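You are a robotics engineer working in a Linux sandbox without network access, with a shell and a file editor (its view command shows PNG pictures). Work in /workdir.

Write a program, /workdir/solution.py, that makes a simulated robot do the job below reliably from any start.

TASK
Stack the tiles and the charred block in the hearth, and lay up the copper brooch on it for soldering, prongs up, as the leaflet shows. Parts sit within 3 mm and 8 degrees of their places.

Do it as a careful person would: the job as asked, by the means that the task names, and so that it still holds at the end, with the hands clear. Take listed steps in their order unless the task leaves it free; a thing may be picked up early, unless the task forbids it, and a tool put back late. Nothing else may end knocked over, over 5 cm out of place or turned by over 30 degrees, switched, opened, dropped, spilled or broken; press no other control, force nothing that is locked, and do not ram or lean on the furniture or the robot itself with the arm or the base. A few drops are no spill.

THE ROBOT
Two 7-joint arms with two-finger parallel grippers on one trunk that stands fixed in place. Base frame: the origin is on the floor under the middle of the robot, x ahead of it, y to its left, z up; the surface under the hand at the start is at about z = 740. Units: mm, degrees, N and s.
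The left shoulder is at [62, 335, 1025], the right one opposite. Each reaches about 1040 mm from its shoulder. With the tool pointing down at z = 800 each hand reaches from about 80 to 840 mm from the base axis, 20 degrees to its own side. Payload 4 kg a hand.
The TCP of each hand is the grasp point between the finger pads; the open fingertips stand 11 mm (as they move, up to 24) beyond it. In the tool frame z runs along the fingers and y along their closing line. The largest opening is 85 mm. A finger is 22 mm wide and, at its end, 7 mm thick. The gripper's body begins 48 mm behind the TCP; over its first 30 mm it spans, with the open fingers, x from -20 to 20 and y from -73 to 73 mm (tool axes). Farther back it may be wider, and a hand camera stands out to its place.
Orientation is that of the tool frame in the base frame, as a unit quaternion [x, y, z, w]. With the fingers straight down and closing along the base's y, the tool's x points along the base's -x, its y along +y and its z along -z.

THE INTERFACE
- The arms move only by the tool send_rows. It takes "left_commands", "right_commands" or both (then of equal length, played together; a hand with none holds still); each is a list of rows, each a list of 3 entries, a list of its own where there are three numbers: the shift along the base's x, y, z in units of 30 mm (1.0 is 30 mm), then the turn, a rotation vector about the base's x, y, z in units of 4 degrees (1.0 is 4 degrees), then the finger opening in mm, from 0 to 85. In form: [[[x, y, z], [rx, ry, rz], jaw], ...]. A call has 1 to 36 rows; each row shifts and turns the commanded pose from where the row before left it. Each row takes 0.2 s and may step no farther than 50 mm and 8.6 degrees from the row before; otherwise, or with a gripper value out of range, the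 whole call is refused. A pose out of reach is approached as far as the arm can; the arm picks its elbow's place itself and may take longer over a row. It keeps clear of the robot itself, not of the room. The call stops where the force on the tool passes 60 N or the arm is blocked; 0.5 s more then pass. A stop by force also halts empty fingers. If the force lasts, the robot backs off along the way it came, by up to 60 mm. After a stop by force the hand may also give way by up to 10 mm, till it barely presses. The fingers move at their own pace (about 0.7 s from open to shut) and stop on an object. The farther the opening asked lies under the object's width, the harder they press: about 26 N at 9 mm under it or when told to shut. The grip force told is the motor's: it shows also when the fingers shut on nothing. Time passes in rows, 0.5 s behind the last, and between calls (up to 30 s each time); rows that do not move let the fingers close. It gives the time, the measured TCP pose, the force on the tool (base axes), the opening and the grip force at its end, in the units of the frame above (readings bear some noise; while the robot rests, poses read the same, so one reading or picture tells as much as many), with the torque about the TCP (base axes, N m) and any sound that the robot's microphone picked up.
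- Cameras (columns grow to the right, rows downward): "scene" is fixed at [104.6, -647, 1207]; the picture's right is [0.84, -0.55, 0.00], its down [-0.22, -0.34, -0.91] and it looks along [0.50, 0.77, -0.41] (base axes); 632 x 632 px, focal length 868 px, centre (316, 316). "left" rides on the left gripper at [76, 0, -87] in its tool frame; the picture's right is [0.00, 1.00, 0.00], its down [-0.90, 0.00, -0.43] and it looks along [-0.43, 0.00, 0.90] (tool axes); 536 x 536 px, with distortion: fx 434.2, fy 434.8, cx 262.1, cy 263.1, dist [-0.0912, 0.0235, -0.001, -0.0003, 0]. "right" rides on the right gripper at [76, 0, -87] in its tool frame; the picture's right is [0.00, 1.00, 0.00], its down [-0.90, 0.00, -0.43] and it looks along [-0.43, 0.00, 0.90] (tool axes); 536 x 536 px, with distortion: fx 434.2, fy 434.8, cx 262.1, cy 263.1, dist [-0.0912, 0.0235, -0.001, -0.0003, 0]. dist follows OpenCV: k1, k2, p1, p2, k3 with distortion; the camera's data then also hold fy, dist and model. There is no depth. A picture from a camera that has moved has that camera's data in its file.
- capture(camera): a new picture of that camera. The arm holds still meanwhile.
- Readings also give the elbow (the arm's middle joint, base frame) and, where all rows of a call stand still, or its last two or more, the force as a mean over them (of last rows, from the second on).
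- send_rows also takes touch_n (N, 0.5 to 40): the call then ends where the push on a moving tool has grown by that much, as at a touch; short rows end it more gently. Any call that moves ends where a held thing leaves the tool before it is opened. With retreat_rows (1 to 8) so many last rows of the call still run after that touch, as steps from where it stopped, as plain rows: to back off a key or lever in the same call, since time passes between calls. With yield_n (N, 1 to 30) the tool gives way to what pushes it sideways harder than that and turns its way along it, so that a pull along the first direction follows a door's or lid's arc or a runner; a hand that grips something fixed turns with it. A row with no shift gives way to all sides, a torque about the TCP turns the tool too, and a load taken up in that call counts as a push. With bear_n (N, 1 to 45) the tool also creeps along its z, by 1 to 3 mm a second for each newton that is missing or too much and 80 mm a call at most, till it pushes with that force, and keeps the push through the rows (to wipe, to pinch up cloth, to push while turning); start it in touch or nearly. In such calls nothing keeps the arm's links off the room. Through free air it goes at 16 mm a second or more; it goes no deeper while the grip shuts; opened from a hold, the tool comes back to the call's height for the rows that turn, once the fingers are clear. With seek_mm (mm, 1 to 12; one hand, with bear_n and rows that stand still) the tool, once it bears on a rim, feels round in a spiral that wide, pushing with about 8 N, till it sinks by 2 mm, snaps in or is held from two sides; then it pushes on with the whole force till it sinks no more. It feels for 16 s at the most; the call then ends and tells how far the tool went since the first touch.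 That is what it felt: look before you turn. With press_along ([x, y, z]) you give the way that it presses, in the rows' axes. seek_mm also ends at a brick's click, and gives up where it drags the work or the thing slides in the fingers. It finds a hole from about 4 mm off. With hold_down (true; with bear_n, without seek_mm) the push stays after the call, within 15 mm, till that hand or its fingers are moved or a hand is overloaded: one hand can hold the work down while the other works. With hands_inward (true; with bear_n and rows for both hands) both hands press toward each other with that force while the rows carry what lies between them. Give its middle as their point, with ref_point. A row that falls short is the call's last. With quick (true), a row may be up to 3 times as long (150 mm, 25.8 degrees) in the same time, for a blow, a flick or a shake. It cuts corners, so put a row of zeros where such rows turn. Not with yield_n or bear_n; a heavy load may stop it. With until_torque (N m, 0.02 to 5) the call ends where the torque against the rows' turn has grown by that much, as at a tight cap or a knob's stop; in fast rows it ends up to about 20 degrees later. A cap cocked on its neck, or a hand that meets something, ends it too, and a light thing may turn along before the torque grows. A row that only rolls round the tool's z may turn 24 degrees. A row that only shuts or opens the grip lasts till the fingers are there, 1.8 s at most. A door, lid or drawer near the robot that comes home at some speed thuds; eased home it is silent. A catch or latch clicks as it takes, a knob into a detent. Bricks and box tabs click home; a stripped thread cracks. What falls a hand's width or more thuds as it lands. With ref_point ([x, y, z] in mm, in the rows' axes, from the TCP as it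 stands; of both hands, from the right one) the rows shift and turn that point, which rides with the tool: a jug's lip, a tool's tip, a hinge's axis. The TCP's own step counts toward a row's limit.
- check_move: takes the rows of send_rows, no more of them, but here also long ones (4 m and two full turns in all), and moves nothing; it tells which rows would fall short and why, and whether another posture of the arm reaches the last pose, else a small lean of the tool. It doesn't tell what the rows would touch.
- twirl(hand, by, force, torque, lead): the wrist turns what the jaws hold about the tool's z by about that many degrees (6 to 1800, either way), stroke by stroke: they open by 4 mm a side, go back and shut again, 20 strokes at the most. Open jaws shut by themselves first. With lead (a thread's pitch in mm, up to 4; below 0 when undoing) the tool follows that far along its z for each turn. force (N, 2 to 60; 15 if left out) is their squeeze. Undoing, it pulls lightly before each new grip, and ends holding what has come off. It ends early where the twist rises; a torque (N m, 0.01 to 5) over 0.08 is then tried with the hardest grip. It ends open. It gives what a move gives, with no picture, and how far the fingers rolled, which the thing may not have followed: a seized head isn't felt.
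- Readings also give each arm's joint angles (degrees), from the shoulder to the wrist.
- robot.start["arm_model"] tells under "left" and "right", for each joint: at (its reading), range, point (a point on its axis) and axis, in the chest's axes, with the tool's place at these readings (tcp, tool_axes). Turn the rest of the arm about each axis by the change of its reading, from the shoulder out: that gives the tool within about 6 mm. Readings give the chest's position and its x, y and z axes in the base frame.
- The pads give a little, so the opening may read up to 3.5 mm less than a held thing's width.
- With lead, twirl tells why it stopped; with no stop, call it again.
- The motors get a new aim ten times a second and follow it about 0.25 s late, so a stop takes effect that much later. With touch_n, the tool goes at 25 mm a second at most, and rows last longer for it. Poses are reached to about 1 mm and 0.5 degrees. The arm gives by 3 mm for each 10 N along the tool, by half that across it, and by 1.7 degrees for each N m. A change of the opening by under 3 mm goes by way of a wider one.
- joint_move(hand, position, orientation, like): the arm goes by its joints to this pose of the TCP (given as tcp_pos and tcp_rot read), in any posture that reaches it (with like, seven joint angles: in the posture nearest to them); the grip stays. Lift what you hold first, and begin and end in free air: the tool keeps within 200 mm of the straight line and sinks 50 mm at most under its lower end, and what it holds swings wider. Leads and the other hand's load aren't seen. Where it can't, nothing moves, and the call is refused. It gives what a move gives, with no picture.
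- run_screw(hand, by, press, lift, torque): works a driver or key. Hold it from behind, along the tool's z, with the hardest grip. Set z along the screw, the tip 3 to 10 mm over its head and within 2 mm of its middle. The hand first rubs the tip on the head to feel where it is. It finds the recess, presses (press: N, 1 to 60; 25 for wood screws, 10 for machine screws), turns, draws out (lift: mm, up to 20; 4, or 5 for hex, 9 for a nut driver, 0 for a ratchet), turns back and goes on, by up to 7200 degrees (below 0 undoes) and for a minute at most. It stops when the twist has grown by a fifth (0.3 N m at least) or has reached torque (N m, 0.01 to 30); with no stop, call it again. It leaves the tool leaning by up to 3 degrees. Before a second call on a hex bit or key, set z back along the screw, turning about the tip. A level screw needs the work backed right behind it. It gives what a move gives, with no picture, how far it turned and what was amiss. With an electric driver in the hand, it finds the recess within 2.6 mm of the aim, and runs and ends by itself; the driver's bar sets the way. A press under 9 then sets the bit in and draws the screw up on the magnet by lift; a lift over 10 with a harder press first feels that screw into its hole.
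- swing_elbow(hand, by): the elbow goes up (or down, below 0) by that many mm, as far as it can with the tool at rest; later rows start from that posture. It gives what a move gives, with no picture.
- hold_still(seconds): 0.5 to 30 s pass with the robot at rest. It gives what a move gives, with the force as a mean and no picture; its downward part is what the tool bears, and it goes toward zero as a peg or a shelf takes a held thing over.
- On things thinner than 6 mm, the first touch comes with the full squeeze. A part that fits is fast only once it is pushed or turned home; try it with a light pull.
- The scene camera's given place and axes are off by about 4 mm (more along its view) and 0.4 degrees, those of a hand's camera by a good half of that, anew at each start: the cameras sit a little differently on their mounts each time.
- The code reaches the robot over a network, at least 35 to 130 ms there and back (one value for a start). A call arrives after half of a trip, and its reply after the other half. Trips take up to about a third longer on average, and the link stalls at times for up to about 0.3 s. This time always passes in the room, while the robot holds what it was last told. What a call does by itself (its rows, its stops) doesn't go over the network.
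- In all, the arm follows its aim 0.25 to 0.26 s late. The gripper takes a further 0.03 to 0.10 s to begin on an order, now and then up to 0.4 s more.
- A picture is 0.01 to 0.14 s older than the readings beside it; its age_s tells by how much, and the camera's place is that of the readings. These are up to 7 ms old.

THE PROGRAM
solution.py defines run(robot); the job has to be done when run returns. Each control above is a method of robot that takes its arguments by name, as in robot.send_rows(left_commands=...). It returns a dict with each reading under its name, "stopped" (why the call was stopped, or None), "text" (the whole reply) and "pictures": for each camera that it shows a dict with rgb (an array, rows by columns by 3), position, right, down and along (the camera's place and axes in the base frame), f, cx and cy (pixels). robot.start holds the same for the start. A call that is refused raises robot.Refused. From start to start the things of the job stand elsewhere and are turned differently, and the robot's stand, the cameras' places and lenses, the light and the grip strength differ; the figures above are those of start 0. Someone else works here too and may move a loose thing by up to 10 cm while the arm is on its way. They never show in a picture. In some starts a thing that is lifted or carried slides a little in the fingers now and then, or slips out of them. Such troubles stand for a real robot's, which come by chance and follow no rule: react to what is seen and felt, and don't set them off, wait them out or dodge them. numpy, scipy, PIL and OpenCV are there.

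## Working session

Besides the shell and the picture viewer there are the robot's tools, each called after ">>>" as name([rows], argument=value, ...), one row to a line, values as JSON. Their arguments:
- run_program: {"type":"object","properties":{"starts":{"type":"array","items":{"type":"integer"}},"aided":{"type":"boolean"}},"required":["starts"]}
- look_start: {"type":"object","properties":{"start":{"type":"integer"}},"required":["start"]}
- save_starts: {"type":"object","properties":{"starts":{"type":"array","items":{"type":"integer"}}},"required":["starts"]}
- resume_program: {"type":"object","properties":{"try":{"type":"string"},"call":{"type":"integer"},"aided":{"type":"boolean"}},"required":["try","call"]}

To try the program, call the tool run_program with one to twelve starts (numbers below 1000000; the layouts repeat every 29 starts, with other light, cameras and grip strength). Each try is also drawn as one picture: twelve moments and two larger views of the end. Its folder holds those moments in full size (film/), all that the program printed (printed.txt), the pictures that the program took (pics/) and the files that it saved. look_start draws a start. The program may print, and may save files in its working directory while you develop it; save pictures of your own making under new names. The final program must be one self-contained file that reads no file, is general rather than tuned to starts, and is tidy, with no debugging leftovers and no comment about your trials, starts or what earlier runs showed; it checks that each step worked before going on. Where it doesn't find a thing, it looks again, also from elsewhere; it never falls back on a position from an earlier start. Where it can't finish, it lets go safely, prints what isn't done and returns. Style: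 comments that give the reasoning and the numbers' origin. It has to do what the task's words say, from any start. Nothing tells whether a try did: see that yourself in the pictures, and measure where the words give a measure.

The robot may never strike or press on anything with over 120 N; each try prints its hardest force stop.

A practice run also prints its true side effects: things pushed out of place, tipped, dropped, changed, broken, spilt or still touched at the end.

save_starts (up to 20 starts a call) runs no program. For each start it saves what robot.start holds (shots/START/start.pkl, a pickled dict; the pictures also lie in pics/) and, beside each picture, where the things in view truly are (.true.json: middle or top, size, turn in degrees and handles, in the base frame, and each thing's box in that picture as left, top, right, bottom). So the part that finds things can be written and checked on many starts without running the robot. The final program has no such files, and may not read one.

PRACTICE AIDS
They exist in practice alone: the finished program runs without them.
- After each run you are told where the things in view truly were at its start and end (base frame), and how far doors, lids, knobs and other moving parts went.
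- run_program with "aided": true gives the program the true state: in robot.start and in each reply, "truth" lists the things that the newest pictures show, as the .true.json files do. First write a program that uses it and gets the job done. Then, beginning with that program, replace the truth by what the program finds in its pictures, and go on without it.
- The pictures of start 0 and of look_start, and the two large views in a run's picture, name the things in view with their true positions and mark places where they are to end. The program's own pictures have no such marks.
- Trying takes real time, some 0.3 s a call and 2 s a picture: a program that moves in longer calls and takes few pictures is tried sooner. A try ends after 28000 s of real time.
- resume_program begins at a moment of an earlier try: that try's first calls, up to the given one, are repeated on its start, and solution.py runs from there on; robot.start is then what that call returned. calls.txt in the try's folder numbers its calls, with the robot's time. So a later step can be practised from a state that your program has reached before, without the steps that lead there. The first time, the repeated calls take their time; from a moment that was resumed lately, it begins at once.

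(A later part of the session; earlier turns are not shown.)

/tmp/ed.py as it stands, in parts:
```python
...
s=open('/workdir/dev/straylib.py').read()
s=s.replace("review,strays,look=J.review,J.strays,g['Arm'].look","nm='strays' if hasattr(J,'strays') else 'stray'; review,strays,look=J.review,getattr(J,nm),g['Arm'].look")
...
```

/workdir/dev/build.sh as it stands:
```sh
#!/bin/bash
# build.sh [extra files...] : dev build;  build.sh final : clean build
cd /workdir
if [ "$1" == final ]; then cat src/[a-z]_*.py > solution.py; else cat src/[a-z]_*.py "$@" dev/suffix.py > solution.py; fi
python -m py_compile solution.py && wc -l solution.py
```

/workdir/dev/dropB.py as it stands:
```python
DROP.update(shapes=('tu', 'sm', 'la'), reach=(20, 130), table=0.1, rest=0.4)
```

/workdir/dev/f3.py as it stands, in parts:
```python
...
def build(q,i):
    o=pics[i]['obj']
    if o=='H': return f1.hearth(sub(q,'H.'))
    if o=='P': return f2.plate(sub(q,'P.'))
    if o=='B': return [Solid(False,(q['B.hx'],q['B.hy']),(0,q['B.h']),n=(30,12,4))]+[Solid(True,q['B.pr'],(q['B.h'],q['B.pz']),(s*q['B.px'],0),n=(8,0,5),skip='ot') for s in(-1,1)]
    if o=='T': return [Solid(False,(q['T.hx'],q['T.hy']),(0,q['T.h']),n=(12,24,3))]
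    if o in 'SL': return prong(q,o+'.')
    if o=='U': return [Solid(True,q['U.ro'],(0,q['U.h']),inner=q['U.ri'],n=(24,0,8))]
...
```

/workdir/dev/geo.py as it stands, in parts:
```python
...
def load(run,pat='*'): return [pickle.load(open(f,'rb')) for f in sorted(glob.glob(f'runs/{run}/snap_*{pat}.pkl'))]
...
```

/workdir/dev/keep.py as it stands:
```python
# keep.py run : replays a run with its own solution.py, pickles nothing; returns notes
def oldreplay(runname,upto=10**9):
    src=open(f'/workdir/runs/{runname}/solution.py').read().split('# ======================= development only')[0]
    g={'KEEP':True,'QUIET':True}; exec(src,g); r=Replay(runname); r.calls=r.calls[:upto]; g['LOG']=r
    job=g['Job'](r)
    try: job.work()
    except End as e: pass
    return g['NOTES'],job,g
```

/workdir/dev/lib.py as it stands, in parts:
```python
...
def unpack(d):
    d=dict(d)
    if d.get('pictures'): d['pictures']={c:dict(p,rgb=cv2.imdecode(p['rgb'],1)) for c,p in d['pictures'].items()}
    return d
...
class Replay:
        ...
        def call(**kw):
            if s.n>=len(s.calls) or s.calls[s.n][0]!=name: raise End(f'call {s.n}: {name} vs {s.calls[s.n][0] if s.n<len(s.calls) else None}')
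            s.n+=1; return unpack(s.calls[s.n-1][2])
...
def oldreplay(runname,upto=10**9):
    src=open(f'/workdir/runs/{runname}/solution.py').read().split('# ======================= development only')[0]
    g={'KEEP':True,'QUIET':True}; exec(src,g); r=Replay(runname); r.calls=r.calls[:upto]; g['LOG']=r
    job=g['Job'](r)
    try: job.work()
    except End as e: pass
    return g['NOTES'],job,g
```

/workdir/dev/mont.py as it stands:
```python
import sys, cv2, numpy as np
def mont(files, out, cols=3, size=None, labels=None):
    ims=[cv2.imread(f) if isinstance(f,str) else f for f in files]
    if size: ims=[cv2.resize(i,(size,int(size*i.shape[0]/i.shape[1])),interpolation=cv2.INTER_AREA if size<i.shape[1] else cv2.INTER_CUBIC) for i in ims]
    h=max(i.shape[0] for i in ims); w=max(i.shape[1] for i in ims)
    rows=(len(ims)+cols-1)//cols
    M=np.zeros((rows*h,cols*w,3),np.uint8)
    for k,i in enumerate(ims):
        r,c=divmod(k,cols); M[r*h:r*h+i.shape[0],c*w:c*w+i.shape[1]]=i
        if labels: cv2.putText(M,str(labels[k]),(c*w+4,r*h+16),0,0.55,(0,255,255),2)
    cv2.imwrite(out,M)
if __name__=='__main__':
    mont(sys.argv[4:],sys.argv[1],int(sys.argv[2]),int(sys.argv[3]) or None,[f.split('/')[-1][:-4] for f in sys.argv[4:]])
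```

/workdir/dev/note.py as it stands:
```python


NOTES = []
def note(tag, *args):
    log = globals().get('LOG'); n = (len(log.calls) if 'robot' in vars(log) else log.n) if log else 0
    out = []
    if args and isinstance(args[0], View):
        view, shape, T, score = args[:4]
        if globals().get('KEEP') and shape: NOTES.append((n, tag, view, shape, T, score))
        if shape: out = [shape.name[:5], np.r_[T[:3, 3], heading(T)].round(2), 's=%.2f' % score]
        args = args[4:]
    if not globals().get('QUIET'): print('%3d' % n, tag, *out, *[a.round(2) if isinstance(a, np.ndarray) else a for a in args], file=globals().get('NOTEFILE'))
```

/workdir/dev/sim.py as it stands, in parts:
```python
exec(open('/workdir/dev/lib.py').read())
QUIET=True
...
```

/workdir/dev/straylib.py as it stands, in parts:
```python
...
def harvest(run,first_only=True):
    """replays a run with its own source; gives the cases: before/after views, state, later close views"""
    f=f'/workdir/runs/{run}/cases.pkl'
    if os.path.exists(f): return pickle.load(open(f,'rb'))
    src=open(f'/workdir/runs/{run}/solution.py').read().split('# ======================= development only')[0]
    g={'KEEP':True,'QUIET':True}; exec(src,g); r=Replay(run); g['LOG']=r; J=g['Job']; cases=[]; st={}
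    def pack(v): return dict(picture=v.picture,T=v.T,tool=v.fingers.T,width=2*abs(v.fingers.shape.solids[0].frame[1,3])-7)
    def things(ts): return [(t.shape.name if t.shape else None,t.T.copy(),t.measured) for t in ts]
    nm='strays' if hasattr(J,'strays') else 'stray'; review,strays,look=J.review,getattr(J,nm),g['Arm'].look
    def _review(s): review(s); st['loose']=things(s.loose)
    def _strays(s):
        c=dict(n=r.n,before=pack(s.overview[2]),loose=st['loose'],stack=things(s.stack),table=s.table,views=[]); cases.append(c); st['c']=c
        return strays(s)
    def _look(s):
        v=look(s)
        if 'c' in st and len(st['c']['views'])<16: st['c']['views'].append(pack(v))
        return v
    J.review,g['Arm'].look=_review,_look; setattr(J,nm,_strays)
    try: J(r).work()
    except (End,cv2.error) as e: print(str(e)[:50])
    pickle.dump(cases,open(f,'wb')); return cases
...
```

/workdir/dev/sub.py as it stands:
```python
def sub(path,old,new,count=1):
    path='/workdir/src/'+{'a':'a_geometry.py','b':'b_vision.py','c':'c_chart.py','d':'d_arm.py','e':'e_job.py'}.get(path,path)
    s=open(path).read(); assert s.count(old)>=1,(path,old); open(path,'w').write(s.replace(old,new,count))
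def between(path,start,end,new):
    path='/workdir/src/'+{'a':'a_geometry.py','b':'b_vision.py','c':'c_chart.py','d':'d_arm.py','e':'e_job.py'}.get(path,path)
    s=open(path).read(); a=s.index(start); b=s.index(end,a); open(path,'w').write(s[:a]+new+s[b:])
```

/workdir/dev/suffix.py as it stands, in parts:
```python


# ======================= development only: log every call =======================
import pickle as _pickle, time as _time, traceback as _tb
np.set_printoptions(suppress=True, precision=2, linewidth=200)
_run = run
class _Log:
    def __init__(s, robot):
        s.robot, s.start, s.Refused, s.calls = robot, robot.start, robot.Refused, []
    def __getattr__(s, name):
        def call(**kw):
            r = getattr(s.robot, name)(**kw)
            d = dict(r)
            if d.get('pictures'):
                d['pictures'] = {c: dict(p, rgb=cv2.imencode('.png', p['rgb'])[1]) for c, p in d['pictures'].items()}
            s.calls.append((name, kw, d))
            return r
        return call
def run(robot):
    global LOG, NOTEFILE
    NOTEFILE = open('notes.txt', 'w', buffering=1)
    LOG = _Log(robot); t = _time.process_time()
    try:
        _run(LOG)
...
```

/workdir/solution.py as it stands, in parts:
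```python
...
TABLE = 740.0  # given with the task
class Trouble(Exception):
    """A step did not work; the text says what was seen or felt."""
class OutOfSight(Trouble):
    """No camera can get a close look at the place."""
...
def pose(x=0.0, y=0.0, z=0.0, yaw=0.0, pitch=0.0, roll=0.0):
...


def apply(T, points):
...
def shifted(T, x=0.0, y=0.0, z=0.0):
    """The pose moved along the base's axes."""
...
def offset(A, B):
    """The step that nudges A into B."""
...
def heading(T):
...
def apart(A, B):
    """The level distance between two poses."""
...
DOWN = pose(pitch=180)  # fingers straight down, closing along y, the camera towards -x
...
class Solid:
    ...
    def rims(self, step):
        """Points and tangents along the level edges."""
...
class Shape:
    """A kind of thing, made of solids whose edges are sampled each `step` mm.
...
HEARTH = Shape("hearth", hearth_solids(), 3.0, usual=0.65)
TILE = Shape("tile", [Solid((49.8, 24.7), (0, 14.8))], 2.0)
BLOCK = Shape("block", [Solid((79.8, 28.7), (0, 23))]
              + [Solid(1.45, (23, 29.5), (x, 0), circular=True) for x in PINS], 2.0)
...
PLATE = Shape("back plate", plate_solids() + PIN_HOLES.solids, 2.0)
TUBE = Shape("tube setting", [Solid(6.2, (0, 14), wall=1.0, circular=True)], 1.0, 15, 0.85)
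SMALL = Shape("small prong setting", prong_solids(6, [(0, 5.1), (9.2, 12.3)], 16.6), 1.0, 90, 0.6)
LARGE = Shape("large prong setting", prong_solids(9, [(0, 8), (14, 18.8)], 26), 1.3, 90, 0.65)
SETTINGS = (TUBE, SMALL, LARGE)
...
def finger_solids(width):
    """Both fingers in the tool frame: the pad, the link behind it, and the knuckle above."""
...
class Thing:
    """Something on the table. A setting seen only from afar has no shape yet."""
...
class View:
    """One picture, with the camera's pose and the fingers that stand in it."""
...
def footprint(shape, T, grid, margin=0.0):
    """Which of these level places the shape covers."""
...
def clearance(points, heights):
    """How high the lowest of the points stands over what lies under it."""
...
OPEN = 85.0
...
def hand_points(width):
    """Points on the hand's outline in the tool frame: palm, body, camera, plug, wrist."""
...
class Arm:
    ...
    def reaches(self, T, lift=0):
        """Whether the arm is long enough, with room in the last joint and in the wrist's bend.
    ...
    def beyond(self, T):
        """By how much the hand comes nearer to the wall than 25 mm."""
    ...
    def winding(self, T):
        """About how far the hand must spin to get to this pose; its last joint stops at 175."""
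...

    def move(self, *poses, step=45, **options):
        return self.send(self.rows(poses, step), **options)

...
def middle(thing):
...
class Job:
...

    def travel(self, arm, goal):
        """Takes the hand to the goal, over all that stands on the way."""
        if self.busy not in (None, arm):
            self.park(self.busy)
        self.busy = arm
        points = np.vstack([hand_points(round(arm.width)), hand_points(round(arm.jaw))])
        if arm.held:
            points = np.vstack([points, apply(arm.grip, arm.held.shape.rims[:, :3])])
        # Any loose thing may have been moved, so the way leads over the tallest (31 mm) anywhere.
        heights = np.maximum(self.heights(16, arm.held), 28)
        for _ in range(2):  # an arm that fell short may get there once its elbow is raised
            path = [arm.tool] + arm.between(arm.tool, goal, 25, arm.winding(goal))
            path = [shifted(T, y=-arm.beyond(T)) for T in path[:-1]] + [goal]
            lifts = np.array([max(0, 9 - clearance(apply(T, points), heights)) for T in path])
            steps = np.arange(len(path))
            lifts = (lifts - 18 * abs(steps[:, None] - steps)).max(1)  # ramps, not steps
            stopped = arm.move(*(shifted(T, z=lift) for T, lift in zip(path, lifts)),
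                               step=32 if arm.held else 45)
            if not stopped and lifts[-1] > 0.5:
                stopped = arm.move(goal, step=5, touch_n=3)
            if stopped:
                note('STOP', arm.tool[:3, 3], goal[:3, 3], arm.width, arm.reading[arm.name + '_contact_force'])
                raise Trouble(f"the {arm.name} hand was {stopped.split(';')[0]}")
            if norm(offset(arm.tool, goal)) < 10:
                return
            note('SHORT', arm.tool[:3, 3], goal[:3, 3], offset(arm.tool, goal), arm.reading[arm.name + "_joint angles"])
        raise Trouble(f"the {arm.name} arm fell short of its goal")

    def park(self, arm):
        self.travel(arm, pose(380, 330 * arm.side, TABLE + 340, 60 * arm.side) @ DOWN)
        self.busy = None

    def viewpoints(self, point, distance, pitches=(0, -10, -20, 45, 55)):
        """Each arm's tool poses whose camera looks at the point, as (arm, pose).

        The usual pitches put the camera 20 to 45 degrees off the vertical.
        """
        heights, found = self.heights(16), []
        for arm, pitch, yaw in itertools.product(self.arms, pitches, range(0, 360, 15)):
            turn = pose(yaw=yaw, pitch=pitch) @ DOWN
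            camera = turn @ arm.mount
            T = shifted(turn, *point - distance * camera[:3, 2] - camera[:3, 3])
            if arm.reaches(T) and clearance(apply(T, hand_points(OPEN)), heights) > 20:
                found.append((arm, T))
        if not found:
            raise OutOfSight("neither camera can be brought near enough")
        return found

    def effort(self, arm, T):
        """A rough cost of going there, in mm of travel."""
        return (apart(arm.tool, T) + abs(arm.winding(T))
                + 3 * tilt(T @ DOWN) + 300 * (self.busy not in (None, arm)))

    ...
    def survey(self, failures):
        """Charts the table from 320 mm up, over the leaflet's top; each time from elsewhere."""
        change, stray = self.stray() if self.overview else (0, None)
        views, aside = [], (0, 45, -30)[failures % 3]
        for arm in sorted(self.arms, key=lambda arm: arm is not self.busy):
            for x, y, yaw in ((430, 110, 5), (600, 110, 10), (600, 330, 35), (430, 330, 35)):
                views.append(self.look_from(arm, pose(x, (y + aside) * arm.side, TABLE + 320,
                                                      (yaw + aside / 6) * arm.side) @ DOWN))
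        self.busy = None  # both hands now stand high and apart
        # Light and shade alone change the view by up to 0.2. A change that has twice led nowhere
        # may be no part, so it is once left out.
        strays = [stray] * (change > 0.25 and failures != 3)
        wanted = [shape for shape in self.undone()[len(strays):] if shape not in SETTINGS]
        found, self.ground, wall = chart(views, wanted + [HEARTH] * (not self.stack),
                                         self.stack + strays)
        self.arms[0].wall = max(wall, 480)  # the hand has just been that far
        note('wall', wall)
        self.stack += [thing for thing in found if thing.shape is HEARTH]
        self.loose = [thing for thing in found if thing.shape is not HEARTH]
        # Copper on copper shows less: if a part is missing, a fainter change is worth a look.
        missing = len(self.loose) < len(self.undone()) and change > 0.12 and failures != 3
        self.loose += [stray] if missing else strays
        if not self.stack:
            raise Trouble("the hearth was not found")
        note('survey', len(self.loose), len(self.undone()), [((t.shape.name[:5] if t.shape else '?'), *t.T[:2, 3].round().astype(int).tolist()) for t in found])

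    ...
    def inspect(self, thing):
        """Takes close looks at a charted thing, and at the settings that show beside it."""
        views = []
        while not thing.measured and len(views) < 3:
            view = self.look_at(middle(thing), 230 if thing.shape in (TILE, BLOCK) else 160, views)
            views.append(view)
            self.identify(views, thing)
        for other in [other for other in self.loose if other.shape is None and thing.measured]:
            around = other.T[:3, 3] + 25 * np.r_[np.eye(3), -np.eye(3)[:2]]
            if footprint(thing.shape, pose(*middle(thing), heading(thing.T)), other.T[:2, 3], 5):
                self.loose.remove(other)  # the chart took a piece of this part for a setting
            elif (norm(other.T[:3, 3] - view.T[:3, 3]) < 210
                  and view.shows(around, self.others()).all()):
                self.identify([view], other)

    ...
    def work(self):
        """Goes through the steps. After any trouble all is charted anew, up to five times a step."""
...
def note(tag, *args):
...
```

```bash
cd /workdir && cat > /tmp/e1.py <<'E'
exec(open('/workdir/dev/sub.py').read())
sub('e','''            if footprint(thing.shape, pose(*middle(thing), heading(thing.T)), other.T[:2, 3], 5):
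''','''            if footprint(thing.shape, pose(*middle(thing), heading(thing.T)), other.T[:2, 3],
                         5 if thing.shape in SETTINGS else 15):
''')
between('e','''        heights, found = self.heights(16), []
        for arm, pitch''','''    def effort(self''','''        heights, found = self.heights(16), []
        for farther in (1, 1.35, 1.8):  # a leaflet may be in the hand's way
            for arm, pitch, yaw in itertools.product(self.arms, pitches, range(0, 360, 15)):
                turn = pose(yaw=yaw, pitch=pitch) @ DOWN
                camera = turn @ arm.mount
                T = shifted(turn, *point - farther * distance * camera[:3, 2] - camera[:3, 3])
                if arm.reaches(T) and clearance(apply(T, hand_points(OPEN)), heights) > 20:
                    found.append((arm, T))
            if found:
                return found
        raise OutOfSight("neither camera can be brought near enough")

''')
sub('e','''        self.busy = None  # both hands now stand high and apart
''','')
between('e','    def travel(self, arm, goal):','    def viewpoints(self','''    def travel(self, arm, goal):
        """Takes the hand to the goal, once the other hand is out of the way."""
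        if self.busy not in (None, arm):
            self.travel(self.busy, pose(380, 430 * self.busy.side, TABLE + 340, 60 * self.busy.side) @ DOWN)
        self.busy = arm
        # An arm that fell short may get there once its elbow is raised, else from a fresh posture.
        for attempt in range(3):
            if attempt == 2 or arm.flipped():
                self.unwind(arm)
            if self.fly(arm, goal):
                return
            note('SHORT', arm.tool[:3, 3], goal[:3, 3], offset(arm.tool, goal), arm.reading[arm.name + "_joint angles"])
        raise Trouble(f"the {arm.name} arm fell short of its goal")

    def fly(self, arm, goal):
        """Moves the hand over all that stands on the way; tells whether it got there."""
        points = np.vstack([hand_points(round(arm.width)), hand_points(round(arm.jaw))])
        if arm.held:
            points = np.vstack([points, apply(arm.grip, arm.held.shape.rims[:, :3])])
        # Any loose thing may have been moved, so the way leads over the tallest (31 mm) anywhere.
        heights = np.maximum(self.heights(16, arm.held), 28)
        path = [arm.tool] + arm.between(arm.tool, goal, 25, arm.winding(goal))
        path = [shifted(T, y=-arm.beyond(T)) for T in path[:-1]] + [goal]
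        lifts = np.array([max(0, 9 - clearance(apply(T, points), heights)) for T in path])
        steps = np.arange(len(path))
        lifts = (lifts - 18 * abs(steps[:, None] - steps)).max(1)  # ramps, not steps
        stopped = arm.move(*(shifted(T, z=lift) for T, lift in zip(path, lifts)),
                           step=32 if arm.held else 45)
        if not stopped and lifts[-1] > 0.5 and apart(arm.tool, goal) < 10:
            stopped = arm.move(goal, step=5, touch_n=3)
        if stopped:
            note('STOP', arm.tool[:3, 3], goal[:3, 3], arm.width, arm.reading[arm.name + '_contact_force'])
            raise Trouble(f"the {arm.name} hand was {stopped.split(';')[0]}")
        return norm(offset(arm.tool, goal)) < 10

    def unwind(self, arm):
        """Brings the joints back to the usual posture, where 200 mm all around the hand are free."""
        free = pose(420, 200 * arm.side, TABLE + 300, 60 * arm.side) @ DOWN
        arm.move(shifted(arm.tool, z=40), shifted(arm.tool, *free[:3, 3] - arm.tool[:3, 3]))
        note('UNWIND', arm.tool[:3, 3], arm.reading[arm.name + "_joint angles"])
        arm.straighten(free)
        note('unwound', arm.tool[:3, 3], arm.reading[arm.name + "_joint angles"])

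''')
sub('d','''    def move(self, *poses''','''    def flipped(self):
        """Whether the wrist has gone round its straight pose, so that it now bends backward."""
        roll, bend = self.reading[self.name + "_joint angles"][4:6]
        return abs(roll) > 90 and bend < -10

    def straighten(self, T):
        """Goes to the pose joint by joint, with the elbow up and the wrist bent forward."""
        with contextlib.suppress(self.robot.Refused):
            self.reading = self.robot.joint_move(
                hand=self.name, position=list(T[:3, 3]), like=[15, 10, 0, 100, 0, 75, 120],
                orientation=list(Rotation.from_matrix(T[:3, :3]).as_quat()))

    def move(self, *poses''')
E
python /tmp/e1.py; cat > dev/resume.py <<'E'
# resume.py RUN CALL : state of the job at that call (a trouble), as dev/state.py
exec(open('/workdir/dev/lib.py').read())
import base64,zlib
run,N=sys.argv[1],int(sys.argv[2]); f=f'/workdir/runs/{run}/state{N}.py'
if not os.path.exists(f):
    src=open(f'/workdir/runs/{run}/solution.py').read().split('# ======================= development only')[0]
    g={'QUIET':True,'print':lambda *a,**k:None}; exec(src,g); r=Replay(run); r.calls=r.calls[:N]; g['LOG']=r; job=g['Job'](r)
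    try: job.work()
    except End: pass
    things=lambda ts:[(t.shape.name if t.shape else None,t.T,t.measured,t.propped,t.seat) for t in ts]
    pic=lambda p:dict(p,rgb=cv2.imencode('.png',p['rgb'])[1].tobytes())
    a,T,v,loose=job.overview
    st=dict(stack=things(job.stack),loose=things(job.loose),ground=job.ground,table=job.table,busy=job.arms.index(job.busy) if job.busy else None,
      arms=[{k:getattr(b,k) for k in('mounts','mount','askew','bias','wall','jaw','opened')} for b in job.arms],
      overview=(job.arms.index(a),T,pic(v.picture),v.T,v.fingers.T,loose),
      start={k:({c:dict(p,rgb=None) for c,p in x.items()} if k=='pictures' else x) for k,x in r.start.items()})
    open(f,'w').write('''
# development only: the job's state at a moment of an earlier try
import base64 as _b, zlib as _z, pickle as _p
_ST=_p.loads(_z.decompress(_b.b64decode(%r)))
_init=Job.__init__
def _resumed(self,robot):
    now=robot.start; robot.start=_ST['start']; _init(self,robot); robot.start=now
    SH={s.name:s for s in (HEARTH,TILE,BLOCK,PLATE,TUBE,SMALL,LARGE)}
    def thing(n,T,m,p,seat):
        t=Thing(SH.get(n),T,m,p); t.seat=seat; return t
    self.stack,self.loose=([thing(*t) for t in _ST[k]] for k in('stack','loose')); self.ground,self.table=_ST['ground'],_ST['table']
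    for a,d in zip(self.arms,_ST['arms']): vars(a).update(d); a.reading=now
    self.busy=None if _ST['busy'] is None else self.arms[_ST['busy']]
    k,T,p,VT,tool,loose=_ST['overview']; p=dict(p,rgb=cv2.imdecode(np.frombuffer(p['rgb'],np.uint8),1))
    self.overview=self.arms[k],T,View(p,VT,Thing(Shape('fingers',finger_solids(85),30),tool)),loose
Job.__init__=_resumed
'''%base64.b64encode(zlib.compress(pickle.dumps(st))))
open('/workdir/dev/state.py','w').write(open(f).read())
E
(timeout 560 python dev/resume.py 016_start15 389 &  timeout 560 python dev/resume.py 016_start16 667; wait); ls -la runs/016*/state*; sed -n '386,393p' runs/016_start15/calls.txt | cut -c1-160;  sed -n '665,670p' runs/016_start16/calls.txt | cut -c1-160
```

```text
-rw-r--r-- 1 agent agent 532399 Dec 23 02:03 runs/016_start15/state389.py
-rw-r--r-- 1 agent agent 489043 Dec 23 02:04 runs/016_start16/state667.py
386 660.3 s send_rows
387 661.5 s send_rows
388 662.8 s send_rows
389 664.2 s send_rows
390 668.8 s send_rows
391 671.2 s send_rows
392 673.4 s send_rows
393 675.5 s send_rows
665 1143.8 s send_rows
666 1145.0 s send_rows
667 1146.4 s send_rows
668 1147.4 s swing_elbow
669 1149.0 s send_rows
670 1150.0 s send_rows
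```

```bash
cd /workdir && dev/build.sh dev/note.py dev/drop.py dev/dropB.py runs/016_start16/state667.py
```

```text
1688 solution.py
```

>>> resume_program(try="016_start16", call=667)

```text
start 16: the program ran to its end; ended at 2083 s after 499 calls; force stops 0; side effects: none; picture: runs/017_start16/film.png
truly, at the start (base frame, mm): clay hearth tile middle [565.0, 332.0, 747.0], turned -24.0 degrees; clay hearth tile middle [371.0, 70.0, 747.0], turned 81.0 degrees; pinned charred block middle [710.0, 264.0, 755.0], turned 94.0 degrees; brooch back plate middle [695.0, -156.0, 745.0], turned 49.0 degrees; round tube setting middle [609.0, -71.0, 747.0], turned -10.0 degrees; small prong setting middle [513.0, 100.0, 749.0], turned 178.0 degrees; round tube setting middle [566.0, -162.0, 747.0], turned 24.0 degrees; small prong setting middle [792.0, -213.0, 749.0], turned 114.0 degrees; round tube setting middle [721.0, -24.0, 747.0], turned 25.0 degrees; small prong setting middle [513.0, -155.0, 749.0], turned -67.0 degrees; round tube setting middle [586.0, -213.0, 747.0], turned -108.0 degrees; small prong setting middle [532.0, -60.0, 749.0], turned 179.0 degrees; large prong setting middle [755.0, 84.0, 753.0], turned 117.0 degrees; link plate middle [520.0, -345.0, 744.0], turned -96.0 degrees; link plate middle [605.0, -336.0, 744.0], turned -85.0 degrees; long pendant plate middle [562.0, -434.0, 745.0], turned -86.0 degrees
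truly, at the end (base frame, mm): clay hearth tile middle [609.0, 103.0, 751.0], turned 90.0 degrees; clay hearth tile middle [610.0, 36.0, 751.0], turned 90.0 degrees; pinned charred block middle [610.0, 70.0, 774.0], turned 90.0 degrees; brooch back plate middle [610.0, 69.0, 788.0], turned 91.0 degrees; round tube setting middle [598.0, 98.0, 792.0], turned -55.0 degrees; small prong setting middle [599.0, 40.0, 793.0], turned -111.0 degrees; round tube setting middle [582.0, 57.0, 792.0], turned 2.0 degrees; small prong setting middle [622.0, 98.0, 793.0], turned -22.0 degrees; round tube setting middle [622.0, 41.0, 792.0], turned 49.0 degrees; small prong setting middle [639.0, 58.0, 793.0], turned -112.0 degrees; round tube setting middle [638.0, 81.0, 792.0], turned 136.0 degrees; small prong setting middle [582.0, 81.0, 793.0], turned -111.0 degrees; large prong setting middle [610.0, 70.0, 798.0], turned 91.0 degrees; brooch leaflet middle [890.0, 53.0, 873.0], turned -90.0 degrees; link plate middle [605.0, -336.0, 744.0], turned -85.0 degrees
Looking again, since test drop.
Looking again, since test drop.
Looking again, since test drop.
Looking again, since test drop.
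Looking again, since test drop.
calls 499 pictures 155 cpu 124
```

```bash
cd /workdir && cat > dev/brief.sh <<'E'
#!/bin/bash
grep -v "calib\|remeas\| grip \|miss\|at depth\|closed\|lowered\|elbow\|wall\|REVIEW 1" runs/$1/notes.txt | sed -E "s/\[\('(tub|sma|lar|til|blo|bac)'.*\)\]//; s/(survey [0-9]+ [0-9]+).*/\1/; s/ setting//; s/ prong//; s/  +/ /g" | cut -c1-${2:-170}
E
chmod +x dev/brief.sh; dev/brief.sh 017_start16; dev/build.sh dev/note.py dev/drop.py dev/dropB.py runs/016_start15/state389.py
```

```text
 2 UNWIND [ 421.65 199.34 1040.18] [-22.9, 65.9, -115.4, 84.5, -128.3, -114.3, 175.3]
 3 unwound [ 418.93 200.39 1039.81] [30.3, 11.0, 13.0, 95.5, -2.6, 73.8, 103.3]
 5 stray small [567. 164. 744.9 90. ] s=0.07 [4. 2.]
 22 survey 5 5
 24 identify small [487.84 113.05 740.43 22.48] s=1.10 1 
 24 PICK small right [487.84 113.05] 270 lean 0 0
 31 TESTDROP at rest small [-4.69 -1.99]
 33 TROUBLE test drop
 38 stray small [524.5 36.5 740.45 45. ] s=0.12 [26.87 25.46]
 55 survey 5 5
 57 identify small [525.05 29.41 746.43 75.63] s=0.82 1 TILT 90 
 61 identify small [525.15 29.32 746.43 -30.52] s=0.86 2 TILT 90 
 61 PICK small right [525.15 29.32] 0 lean 50 0
 70 SET DOWN [487.25 54.25 741.99]
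 78 identify small [487.82 54.49 740.38 125.19] s=1.08 1 
 78 PICK small right [487.82 54.49] 0 lean 0 0
 84 SEAT small right
104 identify large [754.36 83.77 740.43 27.72] s=0.93 1 
106 identify small [531.47 -60.1 740.44 87.59] s=1.06 1 
106 PICK small right [531.47 -60.1 ] 270 lean 0 0
112 TESTDROP small 79
113 TROUBLE test drop
120 stray small [557.04 -21.81 744.9 168.69] s=0.16 [ 3.14 18.43]
140 survey 4 4
142 identify small [555.18 -48.63 746.44 -74.01] s=0.89 1 TILT 90 
142 RESCUE small True [563.47 -48.47 746.44] yaw lean 89.99999999999999 0.0 [ 0. 0. -3.]
145 over small [555.18 -48.63 746.44 -74.01] s=0.00
147 SET DOWN [562.74 -79.99 746.45]
154 identify small [562.38 -80.49 746.45 -12.99] s=0.82 1 TILT 90 
156 identify large [753.96 83.16 740.4 27.46] s=0.95 1 
158 identify small [562.54 -80.2 746.44 2.53] s=0.78 1 TILT 90 
161 identify small [562.6 -80.18 746.34 4.87] s=0.86 2 TILT 90 
161 PICK small right [562.6 -80.18] 180 lean 28 0
170 SET DOWN [567.85 -83.96 743.44]
179 identify small [566.29 -84.1 740.43 178.65] s=1.08 1 
179 PICK small right [566.29 -84.1 ] 0 lean 0 0
185 SEAT small right
199 identify small [ 513.18 -155.95 740.45 23.68] s=1.10 1 
199 PICK small right [ 513.18 -155.95] 270 lean 0 0
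205 TESTDROP at rest small [-3.12 10.31]
207 TROUBLE test drop
212 stray small [611. 112. 783.73 90. ] s=0.57 [12. 10.]
230 survey 3 3
238 identify small [611.76 105.61 789.75 176.92] s=0.74 3 TILT 88 PROPPED
238 RESCUE small True [608.85 113.37 790.07] yaw lean -165.00000000000003 0.0 [-8. 0. 3.]
240 over small [611.76 105.61 789.75 176.92] s=0.00
242 SET DOWN [488.91 76.24 746.9 ]
249 identify small [ 486.74 77.12 746.43 -101.56] s=0.87 1 TILT 90 
249 PICK small left [486.74 77.12] 0 lean 50 0
258 SET DOWN [485.4 81.94 741.99]
267 identify small [485.88 80.6 740.41 74.16] s=1.06 1 
267 PICK small left [485.88 80.6 ] 0 lean 0 0
273 SEAT small left
291 identify large [753.72 82.87 740.41 27.61] s=1.05 1 
296 identify small [ 790.04 -212.79 757.02 -152.34] s=0.70 1 TILT 180 
299 identify small [ 791.69 -213.61 740.45 24.45] s=0.76 2 
299 PICK small right [ 791.69 -213.61] 180 lean 15 0
312 TESTDROP small 28
313 TROUBLE test drop
321 stray small [641. 67. 785.91 90. ] s=0.07 [6. 6.]
339 survey 2 2
341 identify small [711.68 47.17 746.44 -44.62] s=0.90 1 TILT 90 
341 identify large [753.67 83.55 740.42 27.66] s=0.90 1 
341 RESCUE small True [716.97 53.56 746.44] yaw lean 45.00000000000001 0.0 [ 0. 0. -3.]
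345 over small [711.68 47.17 746.44 -44.62] s=0.00
347 SET DOWN [736.61 131.82 746.45]
354 identify small [735.65 131.85 746.46 -35.65] s=1.10 1 TILT 90 
354 PICK small left [735.65 131.85] 180 lean 28 0
363 SET DOWN [736.49 141.53 743.48]
373 identify small [735.47 142.22 740.43 136.07] s=1.03 1 
373 PICK small left [735.47 142.22] 270 lean 0 0
381 SEAT small left
400 PICK large left [753.67 83.55] 0 lean 5 0
406 TESTDROP large 80
407 TROUBLE test drop
411 stray large [696. 102. 740.45 45. ] s=0.26 [28.28 25.46]
429 survey 1 1
438 identify large [706.6 94.13 749.03 103.04] s=0.87 3 TILT 89 PROPPED
438 RESCUE large True [697.95 103.83 749.31] yaw lean 135.0 0.0 [-8. 0. -1.]
441 over large [706.6 94.13 749.03 103.04] s=0.00
443 SET DOWN [742.07 96.34 749.54]
452 identify large [742.49 97.68 749.41 74.07] s=1.13 1 TILT 90 
452 PICK large right [742.49 97.68] 0 lean 50 0
465 SET DOWN [737.36 24.69 742.77]
475 identify large [738.07 23.62 740.38 79.23] s=1.09 1 
475 PICK large right [738.07 23.62] 90 lean 15 0
482 SEAT large right
1688 solution.py
```

>>> resume_program(try="016_start15", call=389)

```text
start 15: the program ran to its end; ended at 1731 s after 545 calls; force stops 0; side effects: none; picture: runs/018_start15/film.png
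truly, at the start (base frame, mm): clay hearth tile middle [464.0, 270.0, 747.0], turned -167.0 degrees; clay hearth tile middle [697.0, 410.0, 747.0], turned -145.0 degrees; pinned charred block middle [754.0, 244.0, 755.0], turned -86.0 degrees; brooch back plate middle [518.0, -196.0, 745.0], turned -19.0 degrees; round tube setting middle [533.0, -51.0, 747.0], turned -109.0 degrees; small prong setting middle [738.0, -70.0, 749.0], turned 0.0 degrees; round tube setting middle [514.0, 113.0, 747.0], turned 28.0 degrees; small prong setting middle [706.0, -91.0, 749.0], turned 163.0 degrees; round tube setting middle [724.0, -133.0, 747.0], turned -4.0 degrees; small prong setting middle [694.0, -177.0, 749.0], turned 84.0 degrees; round tube setting middle [671.0, -135.0, 747.0], turned -115.0 degrees; small prong setting middle [766.0, -156.0, 749.0], turned -41.0 degrees; large prong setting middle [597.0, -223.0, 753.0], turned -90.0 degrees; link plate middle [570.0, -345.0, 744.0], turned -96.0 degrees; link plate middle [655.0, -336.0, 744.0], turned -85.0 degrees; long pendant plate middle [612.0, -434.0, 745.0], turned -86.0 degrees
truly, at the end (base frame, mm): clay hearth tile middle [659.0, 103.0, 751.0], turned 90.0 degrees; clay hearth tile middle [660.0, 38.0, 751.0], turned 90.0 degrees; pinned charred block middle [660.0, 69.0, 774.0], turned -90.0 degrees; brooch back plate middle [661.0, 68.0, 788.0], turned 90.0 degrees; round tube setting middle [689.0, 80.0, 792.0], turned 155.0 degrees; small prong setting middle [649.0, 39.0, 793.0], turned 157.0 degrees; round tube setting middle [649.0, 97.0, 792.0], turned -7.0 degrees; small prong setting middle [632.0, 80.0, 793.0], turned 157.0 degrees; round tube setting middle [632.0, 56.0, 792.0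], turned -21.0 degrees; round tube setting middle [673.0, 40.0, 792.0], turned -40.0 degrees; small prong setting middle [690.0, 56.0, 793.0], turned -23.0 degrees; large prong setting middle [597.0, -223.0, 753.0], turned -90.0 degrees; link plate middle [570.0, -345.0, 744.0], turned -96.0 degrees; link plate middle [655.0, -336.0, 744.0], turned -85.0 degrees; long pendant plate middle [612.0, -434.0, 745.0], turned -86.0 degrees; right end plate middle [725.0, -407.0, 745.0], turned -93.0 degrees
Looking again, since test drop.
Looking again, since test drop.
Looking again, since test drop.
Looking again, since test drop.
Looking again, since neither hand can get at the dropped small prong setting.
Looking again, since neither hand can get at the dropped small prong setting.
Looking again, since no small prong setting was found.
Looking again, since no small prong setting was found.
Looking again, since neither hand can get at the dropped small prong setting.
Looking again, since no small prong setting was found.
Looking again, since no small prong setting was found.
Not done: small prong setting, large prong setting
calls 545 pictures 183 cpu 203
```

```bash
cd /workdir && dev/brief.sh 018_start15 | cut -c1-130
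```

```text
 5 stray tube [630.85 58.23 800.07 123.69] s=0.09 [ 8.32 16.09]
 26 survey 6 6
 28 identify small [737.14 -70.96 740.54 0.55] s=1.08 1 
 28 identify small [704.86 -91.49 740.51 73.25] s=1.13 1 
 30 identify tube [827.22 75.56 746.75 -90.78] s=0.80 1 TILT 90 
 35 identify tube [826.86 75.65 746.73 -90.28] s=0.81 2 TILT 90 
 35 RESCUE tube True [826.93 82.65 746.73] yaw lean 180.0 20.00000000000001 [4. 0. 3.]
 39 over tube [826.86 75.65 746.73 -90.28] s=0.00
 41 SET DOWN [765.93 77.01 746.73]
 48 identify tube [764.61 77.37 746.74 88.24] s=0.88 1 TILT 90 
 48 PICK tube left [764.61 77.37] 0 lean 50 0
 56 SET DOWN [764.42 83.12 744.04]
 65 identify tube [763.56 82.67 740.52 28.99] s=0.97 1 
 65 PICK tube left [763.56 82.67] 105 lean 5 0
 73 TESTDROP at rest tube [2.37 2.05]
 75 TROUBLE test drop
 83 stray tube [684.5 78.5 790.15 135. ] s=0.58 [4.24 5.66]
103 survey 6 6
111 identify tube [ 689.05 83.76 789.18 -128.11] s=0.89 3 TILT 39 PROPPED
111 RESCUE tube True [686.46 80.16 794.59] yaw lean -135.0 0.0 [-4. 0. -1.]
113 over tube [ 689.05 83.76 789.18 -128.11] s=0.00
115 SET DOWN [544.59 87.6 744.47]
122 identify tube [ 549.43 89.2 740.52 -128.14] s=0.99 1 
122 PICK tube left [549.43 89.2 ] 330 lean 0 0
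128 SEAT tube left
153 identify small [736.83 -70.51 740.56 -0.47] s=1.03 1 
153 identify small [704.81 -91.02 740.51 73.27] s=1.14 1 
153 PICK small left [736.83 -70.51] 0 lean 15 0
159 TESTDROP small 82
160 TROUBLE test drop
165 stray small [727. -40. 740.55 0. ] s=0.18 [22. 20.]
183 survey 5 5
185 identify small [728.28 -45.63 740.55 13.87] s=0.85 1 
185 identify small [705.67 -90.98 740.52 73.5 ] s=0.86 1 
185 PICK small right [728.28 -45.63] 180 lean 5 0
193 SEAT small right
213 PICK small right [705.67 -90.98] 180 lean 0 0
219 TESTDROP at rest small [ -2.54 -12.11]
221 TROUBLE test drop
225 stray small [633. 79. 790.26 180. ] s=0.59 [ 6. 10.]
243 survey 4 4
251 identify small [ 633.18 70.81 798.41 -101.84] s=0.77 3 TILT 107 PROPPED
251 RESCUE small True [627.84 76.65 795.94] yaw lean -105.00000000000001 19.999999999999993 [-8. 0. 1.]
253 over small [ 633.18 70.81 798.41 -101.84] s=0.00
255 SET DOWN [547.34 78.16 752.63]
262 identify small [539.11 74. 746.53 161.62] s=1.23 1 TILT 90 
262 PICK small left [539.11 74. ] 0 lean 50 0
273 SET DOWN [541.59 81.89 742.09]
281 identify small [541.35 81.39 740.51 79.11] s=1.08 1 
281 PICK small left [541.35 81.39] 0 lean 0 0
287 SEAT small left
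303 identify small [ 692.73 -177.41 740.53 83.12] s=1.09 1 
303 PICK small left [ 692.73 -177.41] 270 lean 20 0
309 TESTDROP at rest small [ 0.9 -8.48]
312 TROUBLE test drop
316 stray small [698.2 43.4 761.05 63.43] s=0.34 [13.42 8.05]
333 survey 4 3
344 identify small [698.19 41.74 760.25 141.05] s=0.67 3 TILT 2 PROPPED
344 TROUBLE neither hand can get at the dropped small
352 stray small [698. 43. 761.05 90. ] s=0.39 [10. 8.]
372 survey 3 3
383 identify small [698.06 41.91 760.01 140.96] s=0.65 3 TILT 2 PROPPED
383 TROUBLE neither hand can get at the dropped small
391 stray small [698.4 42.8 761.05 63.43] s=0.32 [12.52 7.16]
409 survey 2 3
411 identify small [ 766.23 -155.93 740.53 49.83] s=0.94 1 
411 PICK small right [ 766.23 -155.93] 180 lean 10 0
419 SEAT small right
435 identify large [ 596.6 -223.25 740.48 -0.16] s=1.13 1 
435 TROUBLE no small was found
439 stray small [693. 43. 761.05 90. ] s=0.11 [14. 10.]
457 survey 1 2
460 identify large [ 596.88 -223.29 740.53 0.12] s=0.94 1 
460 TROUBLE no small was found
464 stray small [695.2 46.4 785.93 153.43] s=0.16 [ 7.16 12.52]
482 survey 2 2
490 identify small [690.06 54.24 785.95 155.76] s=0.46 3 TILT 6 PROPPED
490 TROUBLE neither hand can get at the dropped small
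497 stray small [694. 45. 773.49 90. ] s=0.13 [14. 12.]
515 survey 1 2
518 identify large [ 597.13 -223.26 740.55 0.11] s=0.95 1 
518 TROUBLE no small was found
522 stray small [692.5 45.5 772.57 135. ] s=0.11 [11.31 21.21]
540 survey 1 2
543 identify large [ 596.92 -223.3 740.53 0.04] s=0.98 1 
543 TROUBLE no small was found
```

```bash
cd /workdir && ls runs/018_start15 runs/018_start15/film | head -40; ls runs/018_start15/pics | tail -3
```

```text
runs/018_start15:
calls.txt
film
film.png
log.pkl
notes.txt
pics
printed.txt
solution.py

runs/018_start15/film:
00_0s.png
01_54s.png
02_94s.png
03_175s.png
04_279s.png
05_384s.png
06_602s.png
07_791s.png
08_979s.png
09_1209s.png
10_1415s.png
11_1731s.png
993_left.png
996_right.json
996_right.png
```

```bash
cd /workdir && cat > dev/pics.py <<'E'
# pics.py RUN call... : the last picture at or before each call, cropped about the middle
import sys,pickle,cv2,numpy as np
sys.path.insert(0,'/workdir/dev'); from mont import mont
start,calls=pickle.load(open(f'/workdir/runs/{sys.argv[1]}/log.pkl','rb')); ims=[]
for a in sys.argv[2:]:
    n,*h=a.split(':'); h=int(h[0]) if h else 130
    c=[c for c in calls[:int(n)] if c[0]=='capture'][-1]; im=cv2.imdecode(c[2]['pictures'][c[1]['camera']]['rgb'],1)[:,:,::-1]
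    im=cv2.resize(im[268-h:268+h,268-h:268+h],(400,400),interpolation=cv2.INTER_CUBIC); cv2.putText(im,n,(4,16),0,.6,(255,255,0),1); ims.append(im)
mont(ims,'/workdir/view/a.png',3)
E
python dev/pics.py 018_start15 316 336 339 344 383 490
```

```text
(no output)
```

View /workdir/view/a.png

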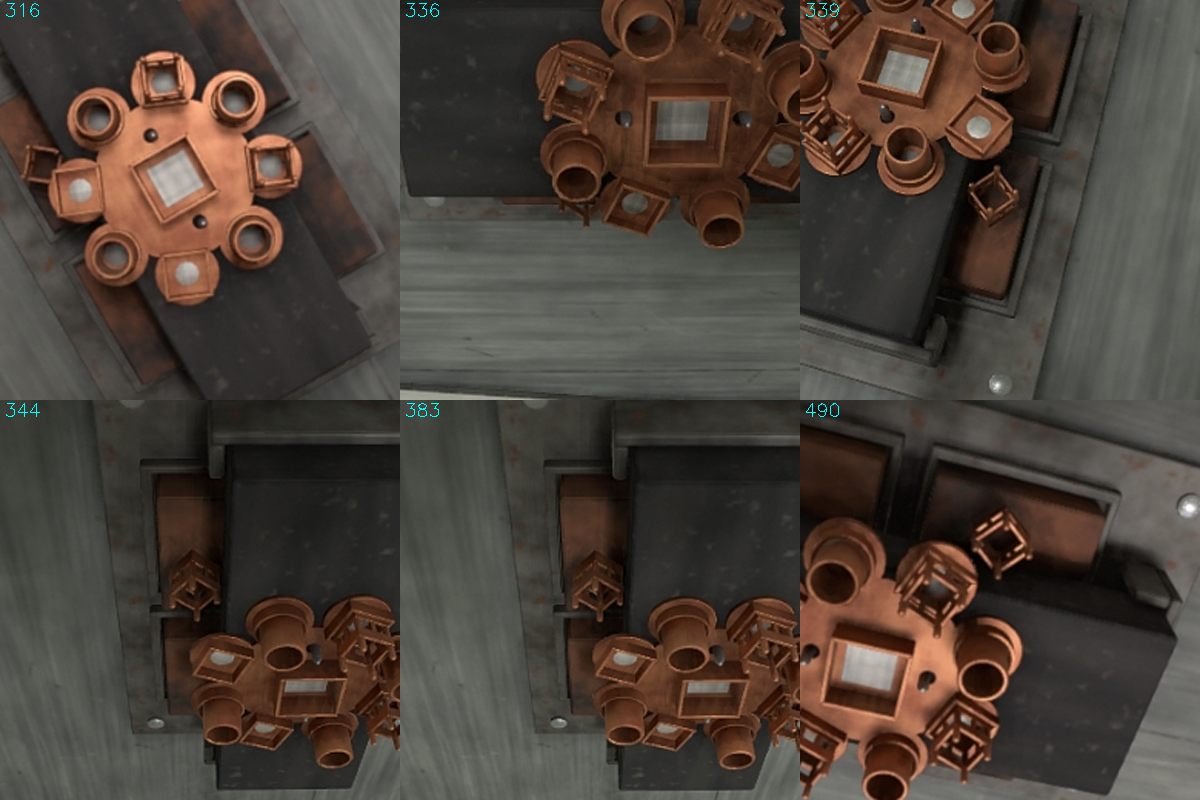

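```bash
cd /workdir && sed -i "/note('over', arm.look()/d" src/e_job.py && cat > dev/build.sh <<'E'
#!/bin/bash
# build.sh [extra files...] : dev build;  build.sh final : clean build
cd /workdir
if [ "$1" == final ]; then cat src/[a-z]_*.py | grep -v "^ *note(" > solution.py; else cat src/[a-z]_*.py "$@" dev/suffix.py > solution.py; fi
python -m py_compile solution.py && wc -l solution.py
E
dev/build.sh dev/note.py; df -h /workdir | tail -1; du -sh runs
```

```text
1620 solution.py
/dev/vda        252G  5.5G   76G   7% /
3.8G	runs
```

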